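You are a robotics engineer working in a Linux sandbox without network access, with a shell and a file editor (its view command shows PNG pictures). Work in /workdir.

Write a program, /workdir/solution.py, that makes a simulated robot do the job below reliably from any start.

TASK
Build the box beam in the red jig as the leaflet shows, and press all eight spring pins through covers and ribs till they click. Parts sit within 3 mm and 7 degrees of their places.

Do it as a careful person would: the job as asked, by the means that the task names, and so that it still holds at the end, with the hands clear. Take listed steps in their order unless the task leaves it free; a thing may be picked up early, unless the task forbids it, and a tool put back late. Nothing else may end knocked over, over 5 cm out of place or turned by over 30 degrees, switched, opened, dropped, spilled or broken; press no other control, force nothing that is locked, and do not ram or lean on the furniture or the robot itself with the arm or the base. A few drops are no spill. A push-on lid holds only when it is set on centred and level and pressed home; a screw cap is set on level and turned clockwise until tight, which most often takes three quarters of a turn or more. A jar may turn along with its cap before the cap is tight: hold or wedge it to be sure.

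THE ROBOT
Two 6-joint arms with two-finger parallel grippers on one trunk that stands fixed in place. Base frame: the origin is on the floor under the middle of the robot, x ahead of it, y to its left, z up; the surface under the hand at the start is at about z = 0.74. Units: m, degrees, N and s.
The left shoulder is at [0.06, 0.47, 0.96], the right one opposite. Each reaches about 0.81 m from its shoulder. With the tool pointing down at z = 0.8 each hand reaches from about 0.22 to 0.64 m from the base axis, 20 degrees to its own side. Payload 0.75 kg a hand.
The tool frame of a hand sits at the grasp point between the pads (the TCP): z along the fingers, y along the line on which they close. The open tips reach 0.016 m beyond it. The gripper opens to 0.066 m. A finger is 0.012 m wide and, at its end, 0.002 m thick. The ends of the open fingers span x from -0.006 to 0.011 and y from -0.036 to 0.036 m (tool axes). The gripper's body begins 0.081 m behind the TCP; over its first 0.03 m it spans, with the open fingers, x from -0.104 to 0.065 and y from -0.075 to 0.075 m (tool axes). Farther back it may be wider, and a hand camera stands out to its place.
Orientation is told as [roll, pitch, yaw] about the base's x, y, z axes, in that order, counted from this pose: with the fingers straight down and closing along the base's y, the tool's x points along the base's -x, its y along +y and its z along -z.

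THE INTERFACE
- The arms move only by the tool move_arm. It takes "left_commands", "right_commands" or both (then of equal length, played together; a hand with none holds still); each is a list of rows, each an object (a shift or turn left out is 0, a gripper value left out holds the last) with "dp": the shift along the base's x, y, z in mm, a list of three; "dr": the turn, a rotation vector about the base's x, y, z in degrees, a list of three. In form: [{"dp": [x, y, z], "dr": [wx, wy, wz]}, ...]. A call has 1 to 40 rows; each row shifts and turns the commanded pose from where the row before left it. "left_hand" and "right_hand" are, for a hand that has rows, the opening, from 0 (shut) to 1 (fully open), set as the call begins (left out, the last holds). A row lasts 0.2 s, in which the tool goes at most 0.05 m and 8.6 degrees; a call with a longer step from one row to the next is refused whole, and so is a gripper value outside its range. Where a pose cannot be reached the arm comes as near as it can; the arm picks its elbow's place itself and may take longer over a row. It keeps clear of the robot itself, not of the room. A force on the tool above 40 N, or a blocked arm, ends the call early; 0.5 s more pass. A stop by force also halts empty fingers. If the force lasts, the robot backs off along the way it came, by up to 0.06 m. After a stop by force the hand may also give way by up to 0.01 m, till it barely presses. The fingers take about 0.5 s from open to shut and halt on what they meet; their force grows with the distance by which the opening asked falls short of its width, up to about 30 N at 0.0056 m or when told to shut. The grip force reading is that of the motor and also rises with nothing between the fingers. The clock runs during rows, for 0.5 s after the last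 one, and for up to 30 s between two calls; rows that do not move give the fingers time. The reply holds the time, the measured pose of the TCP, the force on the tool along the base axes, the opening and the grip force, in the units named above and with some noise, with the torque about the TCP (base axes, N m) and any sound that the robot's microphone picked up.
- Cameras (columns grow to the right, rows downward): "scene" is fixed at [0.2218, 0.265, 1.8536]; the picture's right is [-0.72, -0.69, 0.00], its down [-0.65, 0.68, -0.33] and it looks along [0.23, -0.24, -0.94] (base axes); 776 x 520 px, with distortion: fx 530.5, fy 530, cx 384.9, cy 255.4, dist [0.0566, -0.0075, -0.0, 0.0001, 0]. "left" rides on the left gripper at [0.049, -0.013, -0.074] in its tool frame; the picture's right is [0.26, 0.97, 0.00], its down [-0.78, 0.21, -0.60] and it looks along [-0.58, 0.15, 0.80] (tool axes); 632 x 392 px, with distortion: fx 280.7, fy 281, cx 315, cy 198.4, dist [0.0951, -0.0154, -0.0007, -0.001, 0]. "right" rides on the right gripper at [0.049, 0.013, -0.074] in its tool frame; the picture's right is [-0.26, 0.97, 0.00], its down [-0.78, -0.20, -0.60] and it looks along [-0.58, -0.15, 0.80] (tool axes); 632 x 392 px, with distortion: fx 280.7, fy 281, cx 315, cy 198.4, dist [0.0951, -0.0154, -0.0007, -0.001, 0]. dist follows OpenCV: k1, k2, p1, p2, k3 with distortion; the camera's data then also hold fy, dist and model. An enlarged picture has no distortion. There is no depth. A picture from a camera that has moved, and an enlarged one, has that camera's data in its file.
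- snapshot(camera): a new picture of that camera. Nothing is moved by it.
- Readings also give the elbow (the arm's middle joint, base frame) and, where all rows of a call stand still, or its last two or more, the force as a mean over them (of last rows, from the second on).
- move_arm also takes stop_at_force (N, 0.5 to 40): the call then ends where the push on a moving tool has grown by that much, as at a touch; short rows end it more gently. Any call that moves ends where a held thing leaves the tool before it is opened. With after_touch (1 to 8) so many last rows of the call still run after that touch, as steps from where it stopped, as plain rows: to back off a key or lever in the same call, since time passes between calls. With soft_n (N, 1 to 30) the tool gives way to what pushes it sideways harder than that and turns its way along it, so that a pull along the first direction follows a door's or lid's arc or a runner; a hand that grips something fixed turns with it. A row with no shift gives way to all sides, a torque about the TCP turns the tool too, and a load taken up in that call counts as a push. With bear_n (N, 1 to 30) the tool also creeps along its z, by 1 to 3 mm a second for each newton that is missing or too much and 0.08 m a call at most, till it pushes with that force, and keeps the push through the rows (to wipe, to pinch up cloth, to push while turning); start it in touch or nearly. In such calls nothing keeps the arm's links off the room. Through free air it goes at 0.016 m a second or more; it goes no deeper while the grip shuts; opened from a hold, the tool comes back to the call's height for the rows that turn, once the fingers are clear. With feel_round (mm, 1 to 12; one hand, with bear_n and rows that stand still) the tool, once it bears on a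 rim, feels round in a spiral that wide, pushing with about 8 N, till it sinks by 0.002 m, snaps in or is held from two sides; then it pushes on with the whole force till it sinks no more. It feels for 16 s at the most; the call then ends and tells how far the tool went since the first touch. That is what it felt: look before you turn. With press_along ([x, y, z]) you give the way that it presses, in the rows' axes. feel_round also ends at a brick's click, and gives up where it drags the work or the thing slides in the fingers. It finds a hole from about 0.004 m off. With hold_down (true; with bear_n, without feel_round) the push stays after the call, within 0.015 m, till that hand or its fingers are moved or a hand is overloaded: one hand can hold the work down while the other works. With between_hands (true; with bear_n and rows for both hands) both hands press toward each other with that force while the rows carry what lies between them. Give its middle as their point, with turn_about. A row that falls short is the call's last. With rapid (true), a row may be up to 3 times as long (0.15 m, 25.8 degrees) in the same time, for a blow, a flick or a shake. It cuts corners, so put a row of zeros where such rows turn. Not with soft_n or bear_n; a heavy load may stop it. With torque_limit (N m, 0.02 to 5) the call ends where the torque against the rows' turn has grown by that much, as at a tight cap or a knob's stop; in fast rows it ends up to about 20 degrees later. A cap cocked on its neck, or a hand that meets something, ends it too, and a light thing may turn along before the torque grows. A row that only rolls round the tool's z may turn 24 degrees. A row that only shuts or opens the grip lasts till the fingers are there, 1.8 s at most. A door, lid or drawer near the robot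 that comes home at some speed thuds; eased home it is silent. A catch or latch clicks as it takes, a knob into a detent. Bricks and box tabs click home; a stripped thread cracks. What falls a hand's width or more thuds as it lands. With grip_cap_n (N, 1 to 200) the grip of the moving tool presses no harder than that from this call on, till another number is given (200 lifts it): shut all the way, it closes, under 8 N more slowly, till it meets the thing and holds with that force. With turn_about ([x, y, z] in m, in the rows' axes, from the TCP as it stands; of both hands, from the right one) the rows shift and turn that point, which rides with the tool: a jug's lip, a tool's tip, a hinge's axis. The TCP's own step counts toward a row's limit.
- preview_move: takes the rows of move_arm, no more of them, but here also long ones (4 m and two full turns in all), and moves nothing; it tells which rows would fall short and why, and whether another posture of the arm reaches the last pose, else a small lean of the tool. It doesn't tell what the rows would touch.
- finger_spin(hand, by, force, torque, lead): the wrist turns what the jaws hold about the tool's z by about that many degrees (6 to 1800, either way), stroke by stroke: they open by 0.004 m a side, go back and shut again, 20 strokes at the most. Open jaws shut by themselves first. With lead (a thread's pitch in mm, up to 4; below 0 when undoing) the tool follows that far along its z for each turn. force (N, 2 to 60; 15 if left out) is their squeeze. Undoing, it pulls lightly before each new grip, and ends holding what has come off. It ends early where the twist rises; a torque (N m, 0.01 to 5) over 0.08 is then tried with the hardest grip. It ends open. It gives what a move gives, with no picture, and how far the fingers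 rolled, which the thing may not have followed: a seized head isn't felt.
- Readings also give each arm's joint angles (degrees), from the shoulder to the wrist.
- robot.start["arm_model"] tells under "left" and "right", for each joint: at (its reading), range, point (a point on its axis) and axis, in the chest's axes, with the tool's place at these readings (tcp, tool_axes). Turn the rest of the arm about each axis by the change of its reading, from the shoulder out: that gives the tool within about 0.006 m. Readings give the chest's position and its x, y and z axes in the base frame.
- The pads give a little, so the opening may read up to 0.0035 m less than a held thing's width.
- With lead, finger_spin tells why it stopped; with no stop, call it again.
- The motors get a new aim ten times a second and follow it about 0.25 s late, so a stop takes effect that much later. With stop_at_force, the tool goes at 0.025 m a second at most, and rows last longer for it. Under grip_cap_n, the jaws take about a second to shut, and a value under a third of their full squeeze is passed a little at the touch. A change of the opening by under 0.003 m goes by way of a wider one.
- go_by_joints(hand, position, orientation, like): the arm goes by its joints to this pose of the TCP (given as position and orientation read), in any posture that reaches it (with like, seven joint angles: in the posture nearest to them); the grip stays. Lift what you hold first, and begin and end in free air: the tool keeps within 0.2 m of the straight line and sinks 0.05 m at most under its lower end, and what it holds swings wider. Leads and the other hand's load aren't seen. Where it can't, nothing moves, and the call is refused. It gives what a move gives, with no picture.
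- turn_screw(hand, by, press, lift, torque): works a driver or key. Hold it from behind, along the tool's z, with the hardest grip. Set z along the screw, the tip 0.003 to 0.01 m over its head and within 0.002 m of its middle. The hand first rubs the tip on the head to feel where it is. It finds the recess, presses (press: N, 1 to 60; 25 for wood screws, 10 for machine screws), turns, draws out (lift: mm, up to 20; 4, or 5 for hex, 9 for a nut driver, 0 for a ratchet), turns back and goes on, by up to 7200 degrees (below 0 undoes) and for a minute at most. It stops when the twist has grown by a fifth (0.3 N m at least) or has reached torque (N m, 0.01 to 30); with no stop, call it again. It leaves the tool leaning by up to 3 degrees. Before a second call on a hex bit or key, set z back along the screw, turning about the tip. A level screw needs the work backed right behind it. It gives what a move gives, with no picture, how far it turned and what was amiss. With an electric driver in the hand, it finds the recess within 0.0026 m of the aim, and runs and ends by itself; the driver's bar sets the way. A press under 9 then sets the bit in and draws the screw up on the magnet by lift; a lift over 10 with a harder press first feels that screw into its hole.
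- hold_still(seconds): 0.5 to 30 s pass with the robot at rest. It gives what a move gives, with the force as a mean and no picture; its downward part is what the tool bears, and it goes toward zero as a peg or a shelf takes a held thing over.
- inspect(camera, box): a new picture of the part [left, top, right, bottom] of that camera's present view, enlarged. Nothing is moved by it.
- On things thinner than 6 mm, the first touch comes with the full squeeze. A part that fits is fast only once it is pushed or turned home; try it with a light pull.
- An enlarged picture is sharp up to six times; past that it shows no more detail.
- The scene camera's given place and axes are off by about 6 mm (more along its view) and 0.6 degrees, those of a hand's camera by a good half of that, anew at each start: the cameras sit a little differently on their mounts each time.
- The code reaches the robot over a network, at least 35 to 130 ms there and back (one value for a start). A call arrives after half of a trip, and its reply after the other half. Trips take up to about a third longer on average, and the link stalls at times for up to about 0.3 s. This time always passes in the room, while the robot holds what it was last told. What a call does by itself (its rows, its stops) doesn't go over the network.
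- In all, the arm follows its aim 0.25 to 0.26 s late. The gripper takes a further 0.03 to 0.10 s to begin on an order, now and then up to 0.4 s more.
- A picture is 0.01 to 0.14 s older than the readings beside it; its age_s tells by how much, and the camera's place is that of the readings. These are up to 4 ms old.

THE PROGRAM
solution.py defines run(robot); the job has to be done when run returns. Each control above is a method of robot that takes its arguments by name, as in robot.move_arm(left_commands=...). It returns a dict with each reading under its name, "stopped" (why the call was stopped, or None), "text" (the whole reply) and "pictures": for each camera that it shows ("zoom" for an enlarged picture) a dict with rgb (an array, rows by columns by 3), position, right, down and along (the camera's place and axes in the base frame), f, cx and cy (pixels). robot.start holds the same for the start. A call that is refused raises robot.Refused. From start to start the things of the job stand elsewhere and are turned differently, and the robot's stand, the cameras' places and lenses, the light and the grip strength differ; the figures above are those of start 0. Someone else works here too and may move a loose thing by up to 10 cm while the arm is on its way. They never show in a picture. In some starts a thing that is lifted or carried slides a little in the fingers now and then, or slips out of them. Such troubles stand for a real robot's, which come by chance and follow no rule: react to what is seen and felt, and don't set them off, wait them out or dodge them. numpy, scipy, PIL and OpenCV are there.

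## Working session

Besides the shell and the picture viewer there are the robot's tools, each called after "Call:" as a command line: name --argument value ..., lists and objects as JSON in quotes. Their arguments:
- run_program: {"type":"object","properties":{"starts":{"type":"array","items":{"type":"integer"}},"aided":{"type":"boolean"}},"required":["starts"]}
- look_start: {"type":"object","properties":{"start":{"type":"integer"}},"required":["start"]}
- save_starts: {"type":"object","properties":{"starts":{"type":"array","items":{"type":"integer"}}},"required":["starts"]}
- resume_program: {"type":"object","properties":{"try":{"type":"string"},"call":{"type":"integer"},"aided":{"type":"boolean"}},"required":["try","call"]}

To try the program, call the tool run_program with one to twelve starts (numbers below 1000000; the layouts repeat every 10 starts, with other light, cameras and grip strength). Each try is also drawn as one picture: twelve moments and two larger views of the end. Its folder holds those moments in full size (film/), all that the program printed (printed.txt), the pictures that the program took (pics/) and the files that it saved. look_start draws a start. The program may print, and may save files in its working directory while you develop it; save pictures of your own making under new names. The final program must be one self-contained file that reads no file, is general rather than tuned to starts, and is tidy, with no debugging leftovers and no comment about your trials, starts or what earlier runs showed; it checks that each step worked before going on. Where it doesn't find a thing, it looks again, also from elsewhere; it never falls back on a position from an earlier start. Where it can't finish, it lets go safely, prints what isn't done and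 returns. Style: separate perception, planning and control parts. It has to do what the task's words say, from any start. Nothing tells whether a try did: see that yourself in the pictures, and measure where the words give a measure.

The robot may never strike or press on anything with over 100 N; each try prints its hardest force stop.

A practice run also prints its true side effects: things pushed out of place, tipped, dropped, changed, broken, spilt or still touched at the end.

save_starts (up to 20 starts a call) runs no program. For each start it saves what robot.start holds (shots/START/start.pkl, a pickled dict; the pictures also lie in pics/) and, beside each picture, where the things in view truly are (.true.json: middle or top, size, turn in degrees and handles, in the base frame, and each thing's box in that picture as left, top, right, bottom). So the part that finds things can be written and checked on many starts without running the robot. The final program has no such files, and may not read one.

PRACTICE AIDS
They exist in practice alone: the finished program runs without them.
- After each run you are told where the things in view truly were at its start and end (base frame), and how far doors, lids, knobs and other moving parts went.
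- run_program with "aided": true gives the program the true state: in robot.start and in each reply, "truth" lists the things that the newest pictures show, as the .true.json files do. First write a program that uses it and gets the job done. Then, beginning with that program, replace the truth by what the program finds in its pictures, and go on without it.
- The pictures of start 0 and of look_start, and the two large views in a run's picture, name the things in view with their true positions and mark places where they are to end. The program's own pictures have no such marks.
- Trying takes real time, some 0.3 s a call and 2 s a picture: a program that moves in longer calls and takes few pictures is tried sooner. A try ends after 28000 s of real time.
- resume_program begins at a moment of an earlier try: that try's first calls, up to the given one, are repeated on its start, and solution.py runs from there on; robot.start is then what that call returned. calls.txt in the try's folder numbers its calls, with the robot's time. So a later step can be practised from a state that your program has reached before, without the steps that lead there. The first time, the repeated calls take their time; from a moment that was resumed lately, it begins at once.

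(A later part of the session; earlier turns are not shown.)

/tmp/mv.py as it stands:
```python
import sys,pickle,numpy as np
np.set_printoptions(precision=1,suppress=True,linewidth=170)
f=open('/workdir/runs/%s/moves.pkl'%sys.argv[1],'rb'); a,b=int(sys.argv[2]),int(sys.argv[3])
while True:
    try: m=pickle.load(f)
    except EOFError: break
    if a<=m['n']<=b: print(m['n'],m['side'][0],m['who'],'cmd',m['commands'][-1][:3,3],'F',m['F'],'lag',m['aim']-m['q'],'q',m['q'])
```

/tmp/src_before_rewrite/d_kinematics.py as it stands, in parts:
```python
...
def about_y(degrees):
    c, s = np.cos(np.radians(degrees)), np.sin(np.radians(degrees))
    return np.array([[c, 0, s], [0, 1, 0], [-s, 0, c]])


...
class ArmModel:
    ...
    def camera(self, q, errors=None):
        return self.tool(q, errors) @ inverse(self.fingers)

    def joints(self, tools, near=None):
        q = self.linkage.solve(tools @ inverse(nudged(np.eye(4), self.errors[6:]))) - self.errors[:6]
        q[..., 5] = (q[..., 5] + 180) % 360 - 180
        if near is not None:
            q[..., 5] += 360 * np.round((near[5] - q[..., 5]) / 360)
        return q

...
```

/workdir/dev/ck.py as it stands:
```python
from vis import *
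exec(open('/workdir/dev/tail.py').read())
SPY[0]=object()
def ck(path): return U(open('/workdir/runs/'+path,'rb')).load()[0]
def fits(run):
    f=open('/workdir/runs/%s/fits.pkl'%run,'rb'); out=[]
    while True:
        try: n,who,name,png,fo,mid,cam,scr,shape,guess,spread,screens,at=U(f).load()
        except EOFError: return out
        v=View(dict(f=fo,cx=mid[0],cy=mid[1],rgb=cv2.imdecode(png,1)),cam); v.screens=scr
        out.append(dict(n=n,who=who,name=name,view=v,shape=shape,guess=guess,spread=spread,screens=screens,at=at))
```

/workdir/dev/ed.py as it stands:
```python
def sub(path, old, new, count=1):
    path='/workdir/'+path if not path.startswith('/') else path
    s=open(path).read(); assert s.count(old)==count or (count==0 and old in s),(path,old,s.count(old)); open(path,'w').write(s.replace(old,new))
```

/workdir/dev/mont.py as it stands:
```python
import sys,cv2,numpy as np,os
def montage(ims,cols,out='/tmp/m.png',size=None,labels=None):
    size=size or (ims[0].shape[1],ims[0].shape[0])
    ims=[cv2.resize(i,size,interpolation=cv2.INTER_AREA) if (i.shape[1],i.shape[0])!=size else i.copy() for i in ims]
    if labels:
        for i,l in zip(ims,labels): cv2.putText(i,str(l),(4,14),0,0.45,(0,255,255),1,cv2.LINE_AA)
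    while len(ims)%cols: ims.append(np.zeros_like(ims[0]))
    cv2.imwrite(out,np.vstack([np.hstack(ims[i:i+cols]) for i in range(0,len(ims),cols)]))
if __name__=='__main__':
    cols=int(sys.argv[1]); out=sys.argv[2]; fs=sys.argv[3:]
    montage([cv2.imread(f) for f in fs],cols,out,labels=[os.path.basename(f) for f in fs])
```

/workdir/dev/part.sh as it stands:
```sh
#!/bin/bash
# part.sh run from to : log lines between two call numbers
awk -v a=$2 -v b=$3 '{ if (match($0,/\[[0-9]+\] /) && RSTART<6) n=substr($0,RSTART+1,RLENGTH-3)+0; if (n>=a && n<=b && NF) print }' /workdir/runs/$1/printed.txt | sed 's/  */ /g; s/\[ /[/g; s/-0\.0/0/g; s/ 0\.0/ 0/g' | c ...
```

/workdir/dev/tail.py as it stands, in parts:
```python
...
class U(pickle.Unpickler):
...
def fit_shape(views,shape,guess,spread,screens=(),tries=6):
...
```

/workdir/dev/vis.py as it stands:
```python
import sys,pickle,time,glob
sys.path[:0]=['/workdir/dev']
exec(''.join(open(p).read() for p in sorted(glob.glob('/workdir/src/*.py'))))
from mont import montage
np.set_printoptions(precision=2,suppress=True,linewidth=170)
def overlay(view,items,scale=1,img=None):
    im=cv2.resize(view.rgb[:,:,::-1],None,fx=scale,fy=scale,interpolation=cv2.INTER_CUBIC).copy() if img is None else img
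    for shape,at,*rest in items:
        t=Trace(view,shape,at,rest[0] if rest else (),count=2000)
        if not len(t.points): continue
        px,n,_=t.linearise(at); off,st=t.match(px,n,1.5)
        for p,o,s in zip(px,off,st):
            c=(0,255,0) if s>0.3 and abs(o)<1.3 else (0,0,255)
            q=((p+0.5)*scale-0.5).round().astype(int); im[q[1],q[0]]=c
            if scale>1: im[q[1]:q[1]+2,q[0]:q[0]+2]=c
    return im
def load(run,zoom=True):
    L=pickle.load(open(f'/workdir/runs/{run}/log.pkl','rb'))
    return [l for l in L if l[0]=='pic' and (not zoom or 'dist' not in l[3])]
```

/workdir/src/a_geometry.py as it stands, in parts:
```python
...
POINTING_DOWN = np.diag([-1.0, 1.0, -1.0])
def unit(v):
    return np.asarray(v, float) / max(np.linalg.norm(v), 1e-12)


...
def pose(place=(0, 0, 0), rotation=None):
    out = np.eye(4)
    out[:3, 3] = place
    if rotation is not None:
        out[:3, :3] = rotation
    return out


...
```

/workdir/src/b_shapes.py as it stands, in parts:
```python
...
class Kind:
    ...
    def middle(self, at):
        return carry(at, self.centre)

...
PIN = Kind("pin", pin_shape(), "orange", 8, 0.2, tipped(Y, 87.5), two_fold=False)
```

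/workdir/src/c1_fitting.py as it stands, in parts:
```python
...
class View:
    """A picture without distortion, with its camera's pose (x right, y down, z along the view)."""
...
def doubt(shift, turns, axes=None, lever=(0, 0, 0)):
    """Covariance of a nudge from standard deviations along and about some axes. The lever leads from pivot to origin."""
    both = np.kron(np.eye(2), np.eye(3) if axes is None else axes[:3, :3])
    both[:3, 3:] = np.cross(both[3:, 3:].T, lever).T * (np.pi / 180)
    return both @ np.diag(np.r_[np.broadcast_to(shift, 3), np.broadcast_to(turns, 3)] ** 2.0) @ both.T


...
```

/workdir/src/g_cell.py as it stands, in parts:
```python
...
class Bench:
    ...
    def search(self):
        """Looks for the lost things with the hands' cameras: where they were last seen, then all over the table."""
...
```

```bash
cd /workdir; grep -n "^PICK" runs/038_start27/printed.txt | tail -3;  dev/part.sh 038_start27 925 956 150 | grep -v 'seen_pl\|recognise 0.[123]' | cut -c1-150 | tail -14; python3 /tmp/mv.py 038_start27 845 848;  cat > /tmp/k.py <<'E'
import sys; sys.path.insert(0,'/workdir/dev')
from ck import *
for r in ('038_start27/ck_839.pkl','038_start29/ck_185.pkl'):
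    job=ck(r)
    for m in job.models: print(m.side,m.linkage.limits.T,m.linkage.crook,m.linkage.upper,m.linkage.fore,m.linkage.hand,m.errors)
job=ck('038_start27/ck_839.pkl'); m=job.models[1]
for t in range(25,66,5):
    s=''
    for r in (690,700,710,720,730,740,750):
        rot=about_y(-t)@POINTING_DOWN; tool=pose(np.array([60+r,-470,743])-14*rot[:,2],rot); q=m.joints(tool)
        s+=' | %4.1f %4.0f %4.0f'%(q[1],q[2]-m.linkage.crook,q[4])
    print(t,s)
E
python3 /tmp/k.py
```

```text
753:PICK pin [ 711. -306.  746.] by right t28H o32 w12 sk[ 0 26] cost 4.8 final False
777:PICK pin [ 711. -306.  746.] by right t41H o30 w12 sk[-24  14] cost 5.0 final False
871:PICK pin [ 789. -408.  746.] by right t50L o30 w12 sk[36  0] cost 6.8 final False
 [932] recognise 0.59/0.54 n71 d [-1.4 -0.5 -0.5 0 0 1.6] TRUE[4.1 0.9 -0.2]
 [932] recognise 0.43/0.23 n66 d [2.6 0.3 0.1 -0.7 -0.6 7.3] TRUE[7.8 -5.4 0.2]
 [933] glide [-1.6 0.9 -2.5 -0.1 0.7 0.4]
 [934] step h4 [0 0.4 3.4] rot 0.6
 [935] step h0 [-0.3 0.1 -0.4] rot 0.5
 [936] glide [-0.5 -1.3 -1.2 0 0.2 -0.1]
 [937] step h0 [-1.2 -1.4 -1.5] rot 0.6
 [938] glide [-0.4 0.7 -2.2 0 0 0.1]
SURVEY pin[789 -408 746]
PICK pin [789. -408. 746.] by right t50L o30 w12 sk[36 0] cost 6.8 final False
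 [953] recognise 0.56/0.52 n87 d [1.3 0 -0.3 0 0 -0.5] TRUE[3.0 1.0 0.1]
 [954] glide [0.6 0.2 1.0 0 -0.5 0.2]
 [955] step h4 [-0.4 -1.4 3.6] rot 0.3
 [956] step h0 [0.2 -1.2 -0.2] rot 0.2
846 r sweep cmd [ 793. -419.  799.] F [-24.1  -1.9   4.8] lag [ 0.1 -0.5 -0.9 -0.2 -0.4 -0. ] q [  3.9  70.1  34.3   0.1  32.6 157.3]
847 r nudge cmd [ 787.1 -422.8  767.3] F [3.9 0.3 3.8] lag [0. 0. 0. 0. 0. 0.] q [  3.8  70.2  39.    0.3  26.7 156.9]
848 r sweep cmd [ 789.3 -420.2  841.8] F [22.5  2.3 -7.5] lag [ 0.1 -2.2  0.1 -0.3  0.3  0.6] q [  3.8  64.6  40.5   0.9  30.1 155.7]
left [[-173.   -103.6    17.23 -173.   -103.   -173.  ]
 [ 173.     69.6   176.    173.    124.    173.  ]] 11.225102689818947 305.84430679677536 299.9676982609961 199.72829043478046 [-0.99 -0.15 -0.14  2.52 -0.35  0.27  0.3   0.38  1.17  0.01 -0.3  -0.  ]
right [[-173.   -103.6    17.24 -173.   -103.   -173.  ]
 [ 173.     69.6   176.    173.    124.    173.  ]] 11.236504779559752 305.8657548664119 300.00616660328836 199.72546157162864 [ 0.86  0.3  -0.35 -2.22 -1.59 -4.19  1.37  0.08 -0.61  0.17 -0.07 -0.07]
left [[-173.   -103.6    17.22 -173.   -103.   -173.  ]
 [ 173.     69.6   176.    173.    124.    173.  ]] 11.218840883146846 305.86908964457336 299.97566567973473 199.72345881242876 [ 1.47  0.25 -0.37 -3.79  0.11 -1.69  0.99 -0.68  1.01 -0.16 -0.02  0.03]
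right [[-173.   -103.6    17.22 -173.   -103.   -173.  ]
 [ 173.     69.6   176.    173.    124.    173.  ]] 11.22216900358153 305.847118672058 300.04542989354127 199.7244351600475 [-0.88  0.02 -0.37  1.89  1.56  0.58  1.25  0.61  0.2  -0.04  0.03  0.01]
25  | 74.1   14   58 | 80.6    0   64 | 80.6    0   65 | 80.6    0   65 | 80.5    0   65 | 80.5    0   65 | 80.5    0   65
30  | 66.9   30   44 | 71.1   21   48 | 79.9    3   57 | 81.4    0   59 | 81.4    0   59 | 81.3    0   59 | 81.3    0   59
35  | 63.2   40   33 | 66.1   34   36 | 69.7   26   40 | 74.9   16   45 | 82.4    0   53 | 82.3    0   53 | 82.2    0   53
40  | 60.9   47   23 | 63.3   42   25 | 66.0   36   28 | 69.3   29   32 | 73.6   20   36 | 83.4    0   47 | 83.4    0   47
45  | 59.6   52   13 | 61.6   48   16 | 63.9   43   18 | 66.5   38   21 | 69.6   31   25 | 73.5   23   29 | 80.1    9   36
50  | 59.0   57    5 | 60.8   53    7 | 62.9   48    9 | 65.1   44   12 | 67.6   38   15 | 70.6   32   18 | 74.4   24   22
55  | 59.0   60    7 | 60.7   57    5 | 62.6   52    3 | 64.6   48    3 | 66.8   43    6 | 69.3   38    8 | 72.3   31   12
60  | 59.7   63   15 | 61.2   59   13 | 62.9   55   11 | 64.8   51    9 | 66.8   47    6 | 69.1   42    4 | 71.7   36    3
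65  | 60.8   65   23 | 62.3   61   21 | 63.9   57   19 | 65.6   53   17 | 67.5   49   14 | 69.6   44   12 | 71.9   39    9
```

```bash
cd /workdir; cat > /tmp/zz.py <<'E'
import sys; sys.path.insert(0,'/workdir/dev')
from ck import *
import glob
for run in sys.argv[1:]:
    try: F=fits(run)
    except Exception as e: print(run,e); continue
    rows=[]; last=None
    for f in F:
        if f['who']!='recognise' or f['n']==last or f['name'] not in('PIN','RIB','COVER','CHANNEL'): continue
        last=f['n']; kind=globals()[f['name']]; v=f['view']
        if kind is PIN and abs(kind.middle(f['at'])[2]-746.3)>2: continue
        sight=unit(kind.middle(f['at'])-v.camera[:3,3]); s=np.r_[sight,0,0,0]
        fit=fit_shape([v],kind.shape,f['at'],doubt(1,(1,1,2))+36*np.outer(s,s),f['screens'],3)
        if fit.support<0.45: continue
        cam=v.camera[:3,3]; m=kind.middle(fit.at); r=min(np.hypot(m[0]-60,abs(m[1])-470),999)
        true_z={'PIN':746.2,'RIB':759,'COVER':748.5,'CHANNEL':763}[f['name']]
        if abs(m[2]-true_z)<8: rows.append((r,m[2]-true_z,np.sqrt(fit.spread[2,2]),f['name'][0:2]))
    print(run,' '.join('%s%d:%.1f'%(n,r,z) for r,z,s,n in sorted(rows)), 'sd %.1f'%np.median([r[2] for r in rows]))
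E
python3 /tmp/zz.py 038_start27 038_start29 038_start22 036_start11 036_start18 037_start17; python3 /tmp/mv.py 038_start27 954 959
```

```text
038_start27 not enough values to unpack (expected 13, got 9)
038_start29 not enough values to unpack (expected 13, got 9)
038_start22 not enough values to unpack (expected 13, got 9)
036_start11 not enough values to unpack (expected 13, got 9)
036_start18 not enough values to unpack (expected 13, got 9)
037_start17 not enough values to unpack (expected 13, got 9)
954 r sweep cmd [ 779.8 -415.9  777.8] F [-8.3 -0.5  6.2] lag [-0.1 -0.4 -1.   0.1  0.2 -0.1] q [  7.6  66.5  48.6 -34.3  20.5  48.8]
955 r nudge cmd [ 779.8 -413.6  770.4] F [-13.   -3.5   7.2] lag [ 0.2 -0.2 -1.4  0.   0.2 -0.1] q [  7.5  67.4  48.4 -35.2  20.2  50. ]
956 r nudge cmd [ 780.2 -412.7  766.9] F [-15.9  -4.1   7.6] lag [ 0.3 -0.3 -1.3 -0.2  0.2  0.1] q [  7.5  68.1  47.7 -35.2  20.3  50. ]
957 r grip cmd [ 780.2 -412.7  766.9] F [-8.2 -1.2  5.4] lag [ 0.1 -0.6 -0.6 -0.8 -0.   0.8] q [  7.7  68.3  47.  -34.6  20.5  49.4]
958 r grip cmd [ 780.2 -412.7  766.9] F [-7.5 -1.4  4.7] lag [ 0.1 -0.6 -0.6 -0.8 -0.   0.8] q [  7.7  68.3  47.  -34.6  20.5  49.4]
959 r grip cmd [ 780.2 -412.7  766.9] F [-1.  -0.3  2.6] lag [ 0.1 -0.6 -0.6 -0.3  0.   0.1] q [  7.7  68.3  47.  -35.1  20.4  50. ]
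```

```bash
cd /workdir; cat > /tmp/e.py <<'E'
import sys; sys.path.insert(0,'/workdir/dev')
from ed import sub
sub('dev/ck.py',"""try: n,who,name,png,fo,mid,cam,scr,shape,guess,spread,screens,at=U(f).load()""","""try: n,who,name,vs,shape,guess,spread,screens,at=U(f).load()""")
sub('dev/ck.py',"""        v=View(dict(f=fo,cx=mid[0],cy=mid[1],rgb=cv2.imdecode(png,1)),cam); v.screens=scr
""","""        views=[]
        for png,fo,mid,cam,scr in vs:
            v=View(dict(f=fo,cx=mid[0],cy=mid[1],rgb=cv2.imdecode(png,1)),cam); v.screens=scr; views.append(v)
""")
sub('dev/ck.py',"view=v,","view=v,views=views,")
E
python3 /tmp/e.py; python3 /tmp/zz.py 038_start27 038_start29 038_start22 036_start11 036_start18 037_start17
```

```text
038_start27 CO339:-0.5 PI376:-1.8 PI377:-1.9 RI411:-1.0 CO423:-1.6 RI504:-0.8 PI512:-2.1 RI534:-0.2 CH544:-0.4 PI548:-2.2 PI551:-2.6 PI551:-2.5 RI556:-0.7 RI557:-1.3 RI557:-1.6 RI558:-1.4 RI558:-1.3 RI558:-1.7 RI558:-1.4 RI558:-1.1 RI558:-1.5 RI577:-0.1 RI583:-1.5 PI588:-2.1 PI588:-2.5 PI627:-0.7 PI671:1.9 PI673:-1.5 PI674:-3.1 PI727:-3.3 PI727:-1.7 PI727:-3.5 PI727:-2.8 PI727:-1.1 PI727:-2.7 PI728:-3.1 PI728:-2.3 PI728:-3.3 PI728:-3.9 PI729:-2.3 PI729:-2.3 PI736:-1.8 PI750:-0.8 PI750:-0.9 PI750:-1.3 PI751:-1.4 PI752:-1.2 PI752:-2.7 PI754:-0.8 PI754:-1.7 PI759:-2.4 PI759:-1.1 PI759:-2.3 PI759:-2.7 PI760:-1.6 PI760:-1.3 PI760:-0.9 PI760:-1.2 PI760:-1.0 sd 1.6
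038_start29 RI352:-1.0 RI382:-2.1 RI496:-3.0 RI515:-2.2 CH595:-0.3 PI715:-1.4 RI731:-1.1 sd 0.9
038_start22 CO286:-1.1 CO287:-0.8 PI299:-2.2 RI313:-2.1 RI314:-1.3 PI376:-2.5 RI390:-1.6 CO405:-0.5 RI454:-1.8 PI460:-4.2 PI466:-1.6 PI467:-2.3 PI470:-1.2 CH507:-0.6 PI533:-2.8 PI534:-2.8 PI535:-2.9 PI537:-1.2 PI538:-3.0 PI538:-4.0 PI538:-4.1 PI539:-3.4 PI539:-2.6 PI540:-2.6 RI561:-1.4 PI665:-2.9 PI674:0.6 sd 2.5
036_start11 PI312:-3.6 PI365:-2.4 RI368:0.0 PI385:-3.0 PI399:-4.3 PI456:-2.9 CO456:0.5 CO457:-2.2 PI465:-1.6 RI471:0.3 RI472:1.0 PI472:-2.8 PI486:-2.7 PI503:-2.4 PI519:-3.3 PI521:-2.8 CH523:-0.8 PI544:0.3 PI553:-2.5 CO633:-2.6 RI643:0.7 RI649:-0.1 RI665:-1.1 CO687:-2.1 sd 1.7
036_start18 CO288:-1.8 PI331:-2.2 PI395:-3.1 RI408:-1.0 RI427:-0.3 PI445:-2.6 CO447:-2.0 PI504:-2.3 PI511:-3.8 PI513:-1.4 PI535:-3.6 RI539:-1.8 CO540:0.0 RI554:1.0 PI570:-1.7 CH571:-0.6 RI591:-0.1 PI612:-3.6 PI612:-1.3 PI687:-2.1 PI718:0.0 sd 2.2
037_start17 RI410:-0.3 PI506:-1.6 PI628:-0.8 PI728:-2.4 sd 2.0
```

```bash
cd /workdir; cat > /tmp/bs.py <<'E'
import sys,re,glob
what=sys.argv[1]
for p in sorted(glob.glob('/workdir/runs/%s*/printed.txt'%sys.argv[2])):
    L=open(p).read().splitlines(); out=None
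    for l in L:
        if l.startswith('BUILD IN '+what): out=p.split('/')[-2][4:]+' '+re.sub(r'\s+',' ',l[9+len(what):]).replace('by ',''); continue
        if out is None: continue
        m=re.search(r'step h(\S+) (\[.*?\])',l)
        if m: out+=' %s%s'%(m.group(1),m.group(2))
        if 'look_across' in l: out+=' X'+re.search(r' d (\[\S+ \S+)',l).group(1)+']'
        if 'press' in l: out+=' P'
        if l.startswith('!!') or 'grip' in l: print(out,l[:60] if l.startswith('!!') else ''); out=None
E
python3 /tmp/bs.py baffle 03[68] | cut -c1-230; python3 /tmp/bs.py rib 038 | cut -c1-230
```

```text
start11  [128. 0. 2.] left t15L bend 61 X[-0.2 1.8] 51[-0.4 -0.3 52.0] 47[0.9 0.4 48.8] 36[0.2 -0.5 36.3] 19[-0.7 -0.2 17.2] 8[-0.1 -0.1 8.4] 0[-0.4 0.2 0.8] 
start11  [0. 0. 2.] left t32H bend 41 X[1.4 2.0] 51[0.5 1.1 50.5] 47[-1.1 0.6 46.5] 51[0.5 -0.8 51.5] 47[-0.8 1.4 45.2] 51[0.2 -0.3 49.9] 47[-0.4 0.5 45.5] 36[-0.2 -0.4 37.5] 19[-0.1 -0.5 20.2] 8[-0.1 -0.7 6.4] 0[0.2 -1.3 1.1] 
start11  [-128. 0. 2.] right t54H bend 88 X[0.3 -1.1] 51[-0.7 -0.6 50.2] 47[0.0 -0.2 46.9] 36[0.1 1.3 36.2] 19[0.2 -0.3 19.4] 8[-0.7 -0.0 7.3] 0[-0.8 -0.1 0.3] 
start16  [128. 0. 2.] left t15L bend 69 X[0.1 0.5] 51[0.3 0.1 50.6] 47[0.6 -0.1 47.1] 36[-0.0 -0.2 35.0] 19[-0.2 -0.3 18.5] 8[-0.4 -0.5 8.9] 0[-0.5 -0.1 0.5] 
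start16  [0. 0. 2.] left t15L bend 43 X[-0.7 0.3] 51[-0.5 1.1 49.4] 47[-0.5 0.9 45.9] 36[1.2 -0.7 40.2] !! [236] the baffle is held up, 40 mm short
start16  [0. 0. 2.] left t14L bend 43 X[-0.8 0.4] 51[-0.0 0.3 49.8] 47[0.6 0.1 47.0] 36[0.5 -0.6 35.6] 19[-0.3 1.2 17.6] 8[-1.1 -0.4 6.5] 0[-0.4 -0.5 0.6] 
start16  [-128. 0. 2.] right t52H bend 51 X[0.7 -1.1] 51[-0.7 0.7 52.6] 47[0.4 -0.1 45.9] 36[0.2 -1.4 35.5] 19[0.9 -0.5 19.4] 8[1.5 0.3 12.5] !! [295] the baffle is held up, 12 mm short
start16  [-128. 0. 2.] right t53H bend 51 X[1.0 -1.3] 51[0.6 1.3 53.4] 47[0.4 -0.5 47.4] 36[-0.5 -1.2 33.8] 19[0.5 0.1 18.2] 8[2.2 3.5 14.3] !! [310] the baffle is held up, 14 mm short
start16  [-128. 0. 2.] right t53H bend 51 X[0.8 -1.2] 51[0.6 0.1 50.6] 47[-1.5 0.4 45.0] 51[-0.7 -0.7 50.9] 47[-0.2 0.1 46.2] 36[1.4 1.4 37.1] 19[0.8 -0.6 19.0] 8[0.5 -0.1 8.8] 0[0.8 -0.3 1.1] 
start18  [128. 0. 2.] left t25L bend 58 X[-0.4 0.3] 51[1.2 0.5 49.7] 47[1.1 0.6 47.1] 51[-2.6 -0.5 49.5] 47[-1.3 0.4 46.7] 51[0.1 0.1 49.3] 47[-0.0 -0.6 45.6] 36[-0.8 0.7 35.3] 19[-0.2 0.2 20.3] 8[-0.6 0.6 8.1] 0[-0.3 0.4 0.6] 
start18  [0. 0. 2.] left t43H bend 37 X[2.1 -1.6] 51[-0.1 0.3 53.5] 47[-1.0 -0.1 46.5] 36[0.2 -1.1 38.8] 19[0.4 0.7 19.5] 8[0.8 -2.1 13.6] !! [326] the baffle is held up, 14 mm short
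start18  [0. 0. 2.] left t43H bend 37 X[1.5 -1.9] 51[-0.9 0.5 50.9] 47[0.6 -0.0 47.8] 36[0.2 -0.7 36.1] 19[0.6 -0.6 18.3] 8[1.4 -1.3 13.4] !! [341] the baffle is held up, 13 mm short
start18  [0. 0. 2.] left t43H bend 37 X[1.3 -2.0] 51[-0.0 0.6 48.1] 47[0.2 0.2 49.2] 36[0.1 -0.7 35.2] 19[0.5 -0.3 20.8] 8[1.0 2.1 7.6] 0[0.8 2.7 0.5] 
start18  [-128. 0. 2.] right t52H bend 77 X[-2.0 -2.3] 51[0.4 -1.1 49.4] 47[0.4 -1.0 47.2] 51[-1.5 -0.2 48.8] 47[-0.7 -2.8 44.9] 51[-0.3 -0.4 50.5] 47[0.7 0.7 47.1] 36[-0.2 4.4 37.3] 19[-0.4 1.9 19.6] 8[-0.1 2.6 12.4] !! [406] the
start18  [-128. 0. 2.] right t53H bend 77 X[-1.7 -2.3] 51[0.5 -0.6 52.1] 47[-1.4 -0.5 43.5] 51[-0.6 0.6 49.0] 47[0.1 1.3 48.0] 51[-0.8 -0.3 49.9] 47[0.2 -0.3 47.6] 36[2.0 1.5 37.7] 19[2.0 3.0 27.8] !! [428] the baffle is held up, 
start18  [-128. 0. 2.] right t53H bend 77 X[-2.1 -2.3] 51[-0.6 -1.2 51.7] 47[-1.1 -1.5 45.1] 51[0.3 1.6 49.3] 47[0.1 1.2 45.8] 51[0.9 -0.8 50.5] 47[-0.1 0.5 46.9] 36[-0.3 1.1 35.7] 19[-1.0 -1.1 17.6] 8[-0.8 0.3 7.6] 0[-0.3 0.9 0.8
start22  [128. 0. 2.] left t14H bend 52 X[-0.5 1.0] 51[-0.3 -0.1 50.5] 47[-0.3 -0.4 47.4] 36[-0.5 -0.0 35.6] 19[-0.5 0.1 18.1] 7[-0.6 -1.4 7.2] 0[-0.6 -1.7 0.7] 
start22  [0. 0. 2.] left t52H bend 38 X[0.2 2.1] 51[0.5 0.1 50.4] 47[0.0 1.3 47.2] 51[-0.6 0.6 50.5] 47[0.0 0.9 46.3] 36[0.3 -0.0 37.2] 19[-0.4 -3.0 24.4] P 7[0.7 -1.1 9.1] 0[0.8 -1.9 0.7] 
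start22  [-128. 0. 2.] right t52L bend 95 X[-2.8 -2.2] 51[-0.4 -2.2 50.4] 47[-0.4 -1.6 46.2] 51[-0.8 0.2 50.6] 47[-0.4 0.6 46.2] 36[0.8 0.5 35.9] 19[0.4 -0.4 18.4] 7[0.4 -0.6 5.9] 0[0.4 -0.3 -0.0] 
start23  [128. 0. 2.] left t15L bend 64 X[-0.4 1.7] 51[-0.0 -1.0 51.2] 47[0.3 0.5 46.1] 36[-0.1 1.6 35.8] 19[-0.3 1.3 17.1] 7[-0.4 -0.0 5.8] 0[-0.0 -0.2 0.9] 
start23  [0. 0. 2.] left t25H bend 39 X[-1.6 2.4] 51[0.1 0.4 50.8] 47[0.6 -1.0 48.6] 51[-1.1 0.7 49.3] 47[-0.9 1.0 46.7] 51[0.9 0.1 49.7] 47[-0.2 -0.4 46.3] 36[-0.6 0.3 33.5] 19[-0.3 0.0 19.6] 7[-0.7 -0.7 6.6] 0[-0.9 -0.5 0.9] 
start23  [-128. 0. 2.] right t52L bend 85 X[-1.8 -1.0] 51[-0.5 -1.2 51.1] 47[-0.3 0.6 45.9] 36[2.1 0.4 37.4] 19[2.5 2.6 26.3] P !! [318] the baffle has slid in the fingers
start27  [128. 0. 2.] left t42H bend 45 X[1.3 1.6] 51[-1.3 -0.8 51.7] 47[0.6 -0.3 47.6] 36[0.2 -0.2 36.6] 19[-0.5 1.2 16.6] 7[-1.2 -0.9 8.7] 0[-0.3 -1.2 0.8] 
start27  [0. 0. 2.] right t52L bend 69 X[0.3 -1.9] 51[-1.2 -1.1 50.2] 47[-0.5 -0.7 46.6] 36[0.6 0.2 36.0] 19[1.9 2.7 27.3] P P 7[0.0 -0.1 6.9] 0[0.2 0.6 1.3] 
start27  [-128. 0. 2.] right t52L bend 94 X[0.2 -1.9] 51[-0.3 0.6 51.3] 47[0.5 0.8 47.4] 36[-0.9 -0.4 35.1] 19[-0.1 -0.7 19.4] 7[-0.5 -0.1 6.2] 0[0.2 0.1 0.7] 
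start22  [33. 0. 2.] left t42L bend 45 51[0.8 -0.2 51.7] 47[0.3 0.5 45.2] 36[0.2 0.7 34.9] 19[0.4 -0.3 20.0] 7[0.9 0.0 6.9] 0[0.6 -0.2 0.1] 
start22  [95. 0. 2.] left t25L bend 52 51[-0.2 -0.5 50.7] 47[-0.2 0.3 46.6] 36[0.6 0.4 35.9] 19[0.1 -0.4 19.5] 7[0.2 -0.3 6.6] 0[-0.4 0.5 0.1] 
start22  [-33. 0. 2.] right t25L bend 55 51[-0.8 0.5 51.0] 47[-0.0 -0.1 47.0] 36[0.2 -0.0 36.3] 19[-0.1 -0.8 18.8] 7[-0.4 -0.6 5.6] 0[0.1 -0.3 1.8] 
start22  [-95. 0. 2.] right t15L bend 61 51[1.1 0.7 54.3] 47[0.5 0.5 48.3] 36[-1.3 0.1 35.1] 19[-0.6 0.1 18.2] 7[-0.5 0.2 7.8] 0[-0.3 0.0 -0.6] 
start23  [33. 0. 2.] left t25H bend 49 51[0.6 -0.2 50.6] 47[0.3 0.3 47.1] 36[0.6 2.2 34.3] 19[0.8 0.8 20.0] 7[0.5 -0.3 8.8] 0[0.9 -0.4 1.3] 
start23  [95. 0. 2.] left t17H bend 58 51[0.3 0.0 50.6] 47[-0.2 0.5 46.7] 36[-0.4 1.8 33.6] 19[0.6 -0.2 18.7] 7[0.5 -1.5 9.4] 0[0.2 -1.3 -0.4] 
start23  [-33. 0. 2.] right t32L bend 43 51[-0.9 -1.1 50.7] 47[0.2 0.6 46.7] 36[0.5 1.8 39.6] P 19[0.5 0.2 22.5] 7[-0.0 -0.3 8.1] 0[-0.1 -0.6 1.2] 
start23  [-95. 0. 2.] right t25L bend 57 51[-0.6 -0.5 50.8] 47[0.2 0.9 47.1] 36[0.4 0.5 34.6] 19[-0.6 0.0 18.1] 7[-0.7 0.3 7.4] 0[-0.5 0.6 0.5] 
start27  [33. 0. 2.] right t42L bend 47 51[-0.1 -1.4 51.4] 47[0.1 0.4 46.9] 36[0.8 0.5 38.6] 19[1.8 1.2 26.6] P 7[-0.4 0.4 9.0] 0[1.8 1.4 8.4] P P P 
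start27  [95. 0. 2.] left t47L bend 25 51[-0.1 0.7 51.4] 47[0.3 -0.0 47.6] 36[-0.4 -0.1 36.9] 19[0.6 -0.5 19.8] 7[0.1 -0.4 6.8] 0[0.7 -0.5 1.2] 
start27  [-33. 0. 2.] right t25L bend 54 51[0.3 0.4 51.1] 47[-0.5 0.4 46.9] 36[-0.2 -0.8 35.5] 19[-0.3 -0.2 18.5] 7[-0.4 -0.1 5.7] 0[-0.1 0.0 0.7] 
start27  [-95. 0. 2.] right t14L bend 55 51[-0.2 -0.2 49.6] 47[0.3 0.2 47.2] 36[-0.1 0.2 36.4] 19[0.2 -0.2 19.0] 7[0.1 -0.2 6.6] 0[-0.6 -0.1 -0.2] 
start29  [33. 0. 2.] left t42L bend 46 51[-1.4 1.4 49.6] 47[0.3 0.1 47.5] 36[0.6 -0.8 35.5] 19[0.2 1.2 16.2] 7[0.2 -0.2 7.3] 0[1.0 -0.5 0.9] 
start29  [95. 0. 2.] left t25L bend 50 51[0.2 -0.3 49.7] 47[0.4 -1.0 47.9] 51[-0.5 0.8 50.6] 47[-0.1 0.7 47.4] 36[-0.3 -0.4 36.1] 19[-0.3 -0.4 19.0] 7[-0.1 -0.6 7.0] 0[0.0 -0.6 0.6] 
start29  [-33. 0. 2.] right t42L bend 36 51[0.1 0.2 51.9] 47[-0.2 -0.5 47.1] 36[-0.1 -0.3 34.7] 19[1.3 1.2 26.0] P 7[-0.1 0.4 8.5] 0[1.3 1.2 7.9] 
```

```bash
cd /workdir; grep " set #\|look_across" runs/038_start23/printed.txt | cut -c1-150; cd runs/038_start23; python3 ../../dev/mont.py 2 /tmp/m.png v310.jpg v314.jpg v318.jpg v320.jpg; python3 -c "
import cv2; a=cv2.imread('/tmp/m.png'); cv2.imwrite('/tmp/m.png',cv2.resize(a,None,fx=0.7,fy=0.7,interpolation=cv2.INTER_AREA))"
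```

```text
   [78] set #0 0.71/0.59 0.71/0.58 d [0.2 0.2 -0.4 -0.0 -0.1 -0.1] TRUE[0.6 2.7 -0.4]
   [101] set #0 0.59/0.56 0.59/0.56 d [0.1 0.5 -0.5 0.4 -0.0 0.1] TRUE[0.6 2.0 -0.5]
   [124] set #0 0.57/0.50 0.57/0.51 d [-0.3 -0.0 -0.5 0.0 -0.2 0.5] TRUE[-0.1 2.6 -0.5]
   [169] set #0 0.51/0.45 0.50/0.49 0.51/0.49 d [-0.3 -0.5 0.2 -0.5 -0.2 -0.2] TRUE[0.4 2.3 0.2]
   [214] set #0 0.52/0.49 0.54/0.48 d [0.2 0.3 -0.3 -0.1 -0.0 -0.2] TRUE[1.2 2.9 -0.3]
   [232] look_across 0.77/0.70 n297 d [-0.4 1.7 -0.2 -0.1 -0.1 -0.3] TRUE[0.4 3.7 0.5]
   [245] set #0 0.63/0.59 0.62/0.59 d [-0.2 -0.1 -0.1 -0.2 -0.2 0.1] TRUE[-0.2 2.7 -0.1]
   [259] look_across 0.76/0.71 n303 d [-1.6 2.4 -0.8 -0.2 0.2 0.1] TRUE[0.3 4.7 0.2]
   [278] set #0 0.69/0.66 0.69/0.66 d [-0.4 -0.1 0.2 -0.1 -0.1 -0.0] TRUE[1.2 1.6 0.2]
   [310] look_across 0.77/0.63 n367 d [-1.8 -1.0 -0.5 -0.0 -0.1 -0.1] TRUE[1.9 1.1 0.7]
```

View /tmp/m.png

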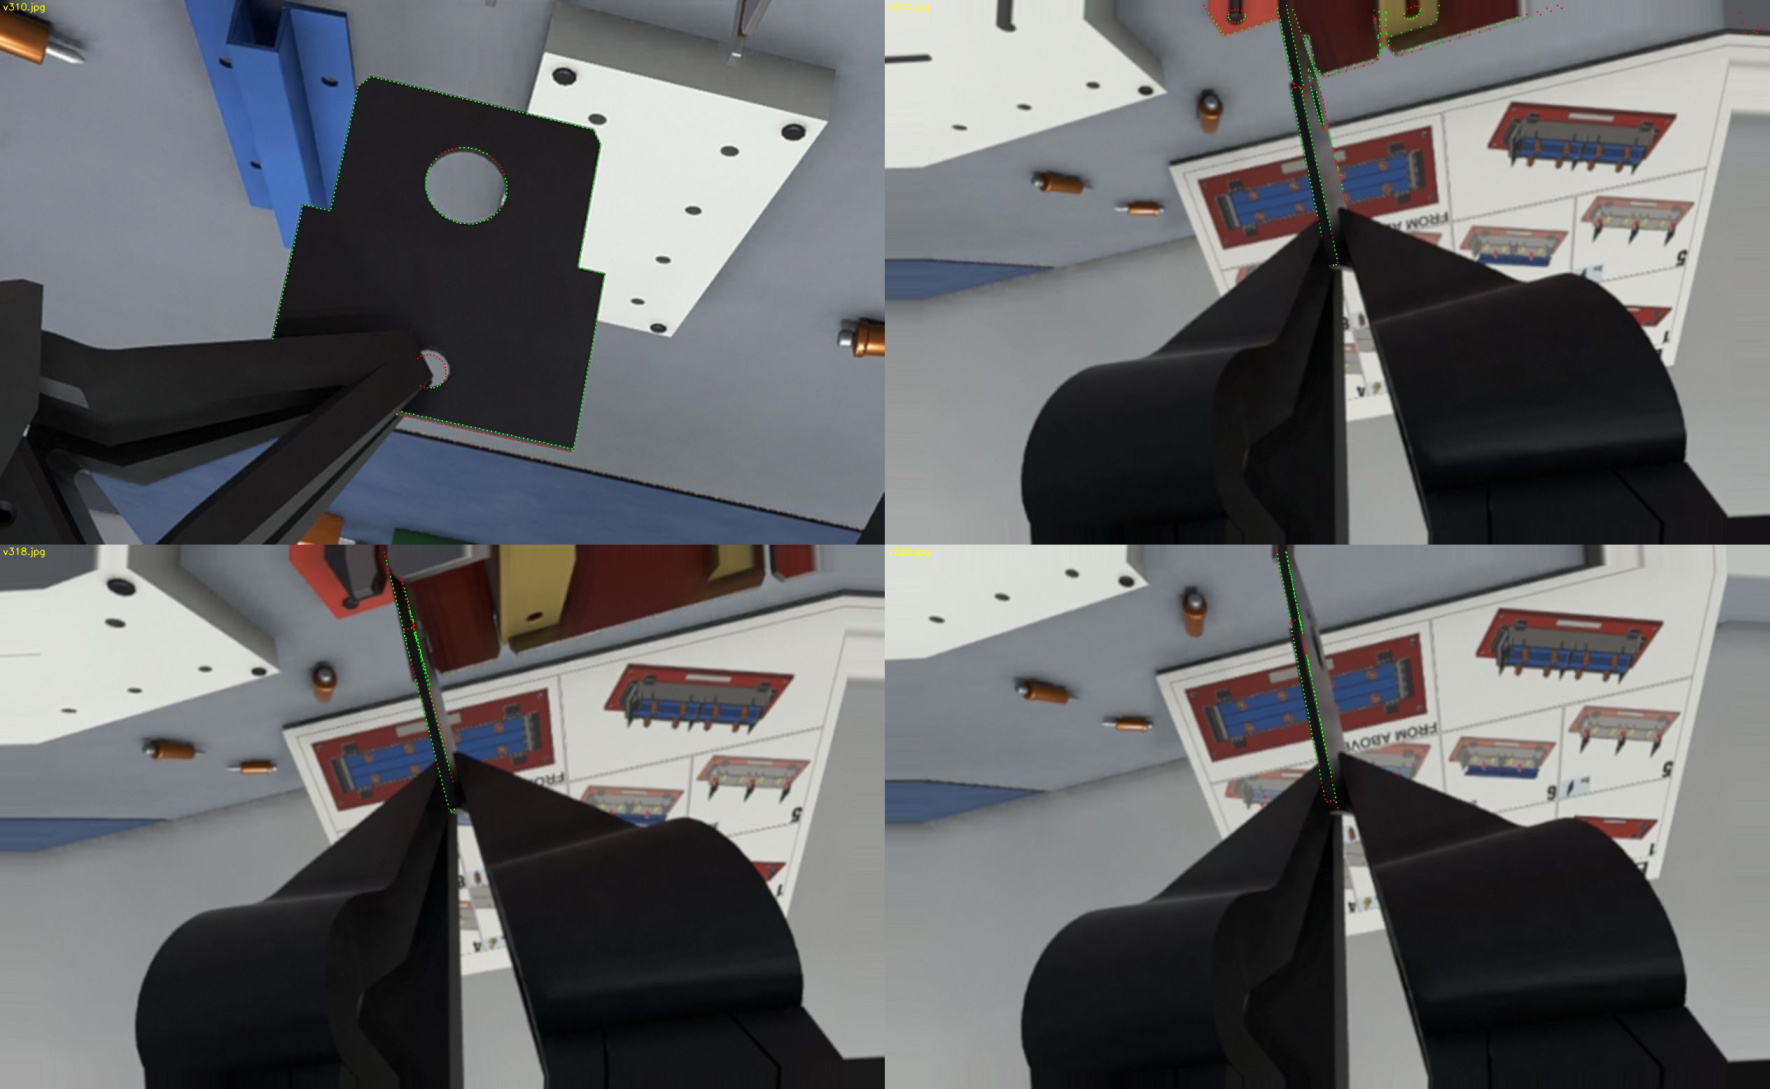

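```bash
cd /workdir; grep -B7 -A4 "held thing left the tool" runs/03[0-9]*/printed.txt runs/02[5-9]*/printed.txt | grep -v "recognise\|glide\|step h\|^--\|-the .* arm's move\|move_arm: stopped" | cut -c6-200 | sed 's/printed.txt//' | head -60; dev/part.sh 038_start22 425 490 170 | grep -v 'seen_pl\|recognise 0.[123]\|glide' | cut -c1-150
```

```text
031_start1/-   [305] grip 0 -> 15.8 force 32.7
031_start1/-   [307] check_hold COVER sup 0.59/0.56 n 205 d [ 0.06 -0.1  -0.54 -0.2  -0.08 -0.17] sd [0.19 0.16 0.18 0.23 0.26 0.18]
031_start1/-   [307] check_hold COVER sup 0.59/0.56 n 205 d [ 0.13 -0.08 -0.63 -0.29 -0.11 -0.2 ] sd [0.2  0.17 0.19 0.24 0.27 0.2 ]
031_start1/-SET DOWN [341. 110. 740.] t32L
031_start1/:   [308] move_arm: heard: thud / stopped in row 12 (right hand): the held thing left the tool; the commanded pose is now the measured one
031_start1/:the right arm's move ended early: stopped in row 12 (right hand): the held thing left the tool; the commanded pose is now the measured one
031_start1/-   [311] check_hold COVER sup 0.06/0.01 n 163 d [-0.18  0.26  0.24  0.1   0.28 -0.46] sd [0.45 0.42 0.5  0.67 0.65 0.44]
031_start1/-   [311] check_hold COVER sup 0.10/0.02 n 347 d [  1.36  -0.61   3.1  -11.49   9.51   0.93] sd [0.47 0.32 0.45 0.71 0.57 0.39]
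031_start1/-   [311] check_hold COVER sup 0.08/0.02 n 456 d [  0.3   -2.68   4.7  -15.8   20.99   3.94] sd [0.54 0.23 0.74 0.47 0.75 0.28]
031_start1/-SURVEY cov[ 676 -316  748] cov[628 -80 749] pin[ 451 -203  747] pin[ 325 -115  746] pin[ 402 -259  746] pin[ 330 -306  746] pin[ 282 -178  746] pin[324 -23 747] pin[ 439 -1
036_start10/-   [224] grip 0 -> 16.1 force 33.3
036_start10/-   [226] hold #0 0.62/0.59 0.65/0.61 d [0.1 -0.8 -0.2 -0.3 0.3 -0.2] TRUE[3.6 0.3 -0.7]
036_start10/-SET DOWN [358.   0. 740.] t16H
036_start10/:!! [227] the left arm's move ended early: stopped in row 9 (left hand): the held thing left the tool; the commanded pose is now the measured one
036_start10/:the left arm's move ended early: stopped in row 9 (left hand): the held thing left the tool; the commanded pose is now the measured one
036_start10/-SURVEY baf[598 350 779] baf[598 390 779] baf[598 430 779] rib[437 248 749] cov[ 472 -162  748] cov[ 356 -183  748] pin[ 418 -269  746] pin[330 207 746] pin[710   2 746] pi
036_start10/-!! [242] no hand gets at the rib
036_start10/-no hand gets at the rib
038_start22/-=== checkpoint call 401 (goal 9) t=1022 cpu=186
038_start22/-PICK cover [ 330. -389.  749.] by right t25H o35 w15 sk[0 0] cost 0.0 final True
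038_start22/-   [407] grip 0 -> 15.6 force 33.2
038_start22/:!! [408] the right arm's move ended early: stopped in row 9 (right hand): the held thing left the tool; the commanded pose is now the measured one
038_start22/:the right arm's move ended early: stopped in row 9 (right hand): the held thing left the tool; the commanded pose is now the measured one
038_start22/-SURVEY cov[ 330 -390  749] pin[ 389 -140  746] pin[ 688 -268  746] pin[ 580 -220  746] pin[ 353 -233  746] pin[ 299 -132  746] pin[ 291 -285  746] pin[ 516 -494  747] pin[
038_start22/-PUSH pin [ 588. -383.  746.] by right t0H way [ -2. -59.   0.]
038_start29/-   [215] grip 0 -> 37.7 force 23.3
038_start29/-   [217] hold #2 0.13/0.05 0.23/0.06 0.37/0.29 d [1.0 -0.5 -32.4 -1.8 -5.1 0.9] TRUE[2.3 -2.0 0.6]
038_start29/-!! [217] the rib is not seen in the fingers
038_start29/-the rib is not seen in the fingers
038_start29/:!! [218] the left arm's move ended early: stopped in row 1 (left hand): the held thing left the tool; the commanded pose is now the measured one
038_start29/:the left arm's move ended early: stopped in row 1 (left hand): the held thing left the tool; the commanded pose is now the measured one
038_start29/-SURVEY baf[596 248 779] baf[597 288 779] baf[597 328 779] rib[707 125 749] cov[ 435 -237  748] cov[ 325 -218  748] pin[ 694 -195  747] pin[ 674 -446  746] pin[ 351 -376  7
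038_start29/-PUSH rib [707. 125. 749.] by left t43L way [-56. -18.   0.]
 [425] recognise 0.64/0.41 n271 d [-1.5 1.7 -0.7 0.2 0.3 -0.1]
 [425] recognise 0.50/0.39 n90 d [2.3 2.6 -0.1 -0.3 0.1 -0.4] TRUE[2.6 6.8 0.3]
PICK cover [330. -390. 749.] by right t25H o35 w15 sk[0 0] cost 0 final True
 [427] recognise 0.69/0.66 n349 d [5.2 0.6 -0.5 -0.2 -0.2 0] TRUE[3.5 3.8 0.1]
 [429] step h4 [-0.7 -0.9 4.8] rot 0.7
 [430] step h0 [0 -0.3 -0.7] rot 0.7
 [431] grip 0 -> 15.6 force 33.0
 [433] hold #0 0.63/0.61 0.64/0.62 d [-0.3 -0.4 -0.3 -0.3 -0.1 0.2] TRUE[3.3 4.2 -1.0]
BUILD IN cover [-64. 0. 40.] by right t25H bend 61
 [435] hold #0 0.64/0.62 0.69/0.68 d [0.0 0.8 -2.6 0.6 -0.7 0] TRUE[0.9 5.7 0.8]
 [441] look_across 0.65/0.63 n534 d [0.2 1.1 -0.2 -0.4 0.8 0.2] TRUE[1.0 6.4 1.7]
 [443] step h45 [-1.1 0.7 45.1] rot 0.5
 [444] step h41 [0.2 1.1 42.3] rot 0.4
 [445] hold #1 0.64/0.63 0.68/0.67 d [0.1 -0.1 -1.5 -0.7 1.9 -0.6] TRUE[0.7 5.4 -1.1]
 [446] step h34 [0.2 -0.1 33.1] rot 2.1
 [447] step h28 [0.3 -0.8 28.1] rot 2.1
 [448] step h26 [0.5 -0.9 27.1] rot 2.4
 [449] step h18 [0.4 -0.4 18.6] rot 2.2
 [451] hold #0 0.69/0.66 0.69/0.67 d [0.0 -0.1 0.2 -0.3 0 0.2] TRUE[0.8 5.4 -1.2]
 [452] step h10 [-1.1 -0.3 9.5] rot 0.4
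 [453] step h6 [1.5 0.3 8.1] rot 1.4
!! [453] the cover doesn't get past the near wall, 8 mm short
the cover doesn't get past the near wall, 8 mm short
 [455] hold #0 0.63/0.60 0.64/0.62 d [0.0 0.2 -0.3 -0.2 0 0.1] TRUE[0.6 5.6 -0.7]
BUILD IN cover [-64. 0. 40.] by right t26H bend 62
 [457] hold #0 0.66/0.64 0.67/0.65 d [-0.1 0.2 0.3 0.2 0.1 -0.4] TRUE[0.9 6.3 -1.1]
 [459] step h45 [-0.2 -0.3 43.5] rot 0.1
 [460] step h41 [0.1 -0.8 40.1] rot 0.1
 [461] hold #0 0.68/0.66 0.68/0.67 d [0.1 -0.2 0 0.1 0 0.1] TRUE[1.0 5.5 -1.2]
 [462] step h34 [1.3 -0.1 35.4] rot 0.4
 [463] step h28 [0.0 -0.5 27.4] rot 0.3
 [464] step h26 [-0.8 -0.9 24.7] rot 0.3
 [465] step h18 [0 -0.2 18.1] rot 0.6
 [467] hold #0 0.69/0.67 0.71/0.69 d [0 -0.1 0 0 0 0.1] TRUE[1.1 5.8 -0.8]
 [468] step h10 [-0.2 0.4 10.5] rot 0.5
 [469] step h6 [1.6 1.1 8.0] rot 1.8
!! [469] the cover doesn't get past the near wall, 8 mm short
the cover doesn't get past the near wall, 8 mm short
 [471] hold #0 0.67/0.63 0.67/0.63 d [0.0 0 -0.2 -0.3 0 0] TRUE[0.8 6.3 -1.5]
BUILD IN cover [-64. 0. 40.] by right t26H bend 62
 [473] hold #0 0.66/0.64 0.68/0.67 d [-0.1 0.1 0.2 0.2 0.1 -0.3] TRUE[1.5 5.5 -0.3]
 [479] look_across 0.67/0.64 n534 d [0.6 0.5 0.6 0.4 -1.0 0.4] TRUE[1.3 6.9 0.1]
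 [481] step h45 [0.1 -0.5 44.6] rot 0.4
 [482] step h41 [0.6 -0.3 41.4] rot 0.4
 [483] hold #0 0.69/0.68 0.69/0.68 d [0.1 -0.1 0 0 -0.1 0.1] TRUE[1.2 5.6 -0.8]
 [484] step h34 [-0.3 -0.1 33.3] rot 0.5
 [485] step h28 [-0.7 -0.2 27.5] rot 0.8
 [486] step h26 [-1.5 -1.7 24.3] rot 0.5
 [487] step h18 [-1.2 -0.6 17.5] rot 0.7
 [489] hold #0 0.68/0.66 0.69/0.66 d [0.0 -0.1 -0.1 -0.1 -0.1 0.1] TRUE[1.1 5.9 -0.3]
 [490] step h10 [0.2 0.3 10.4] rot 0.4
```

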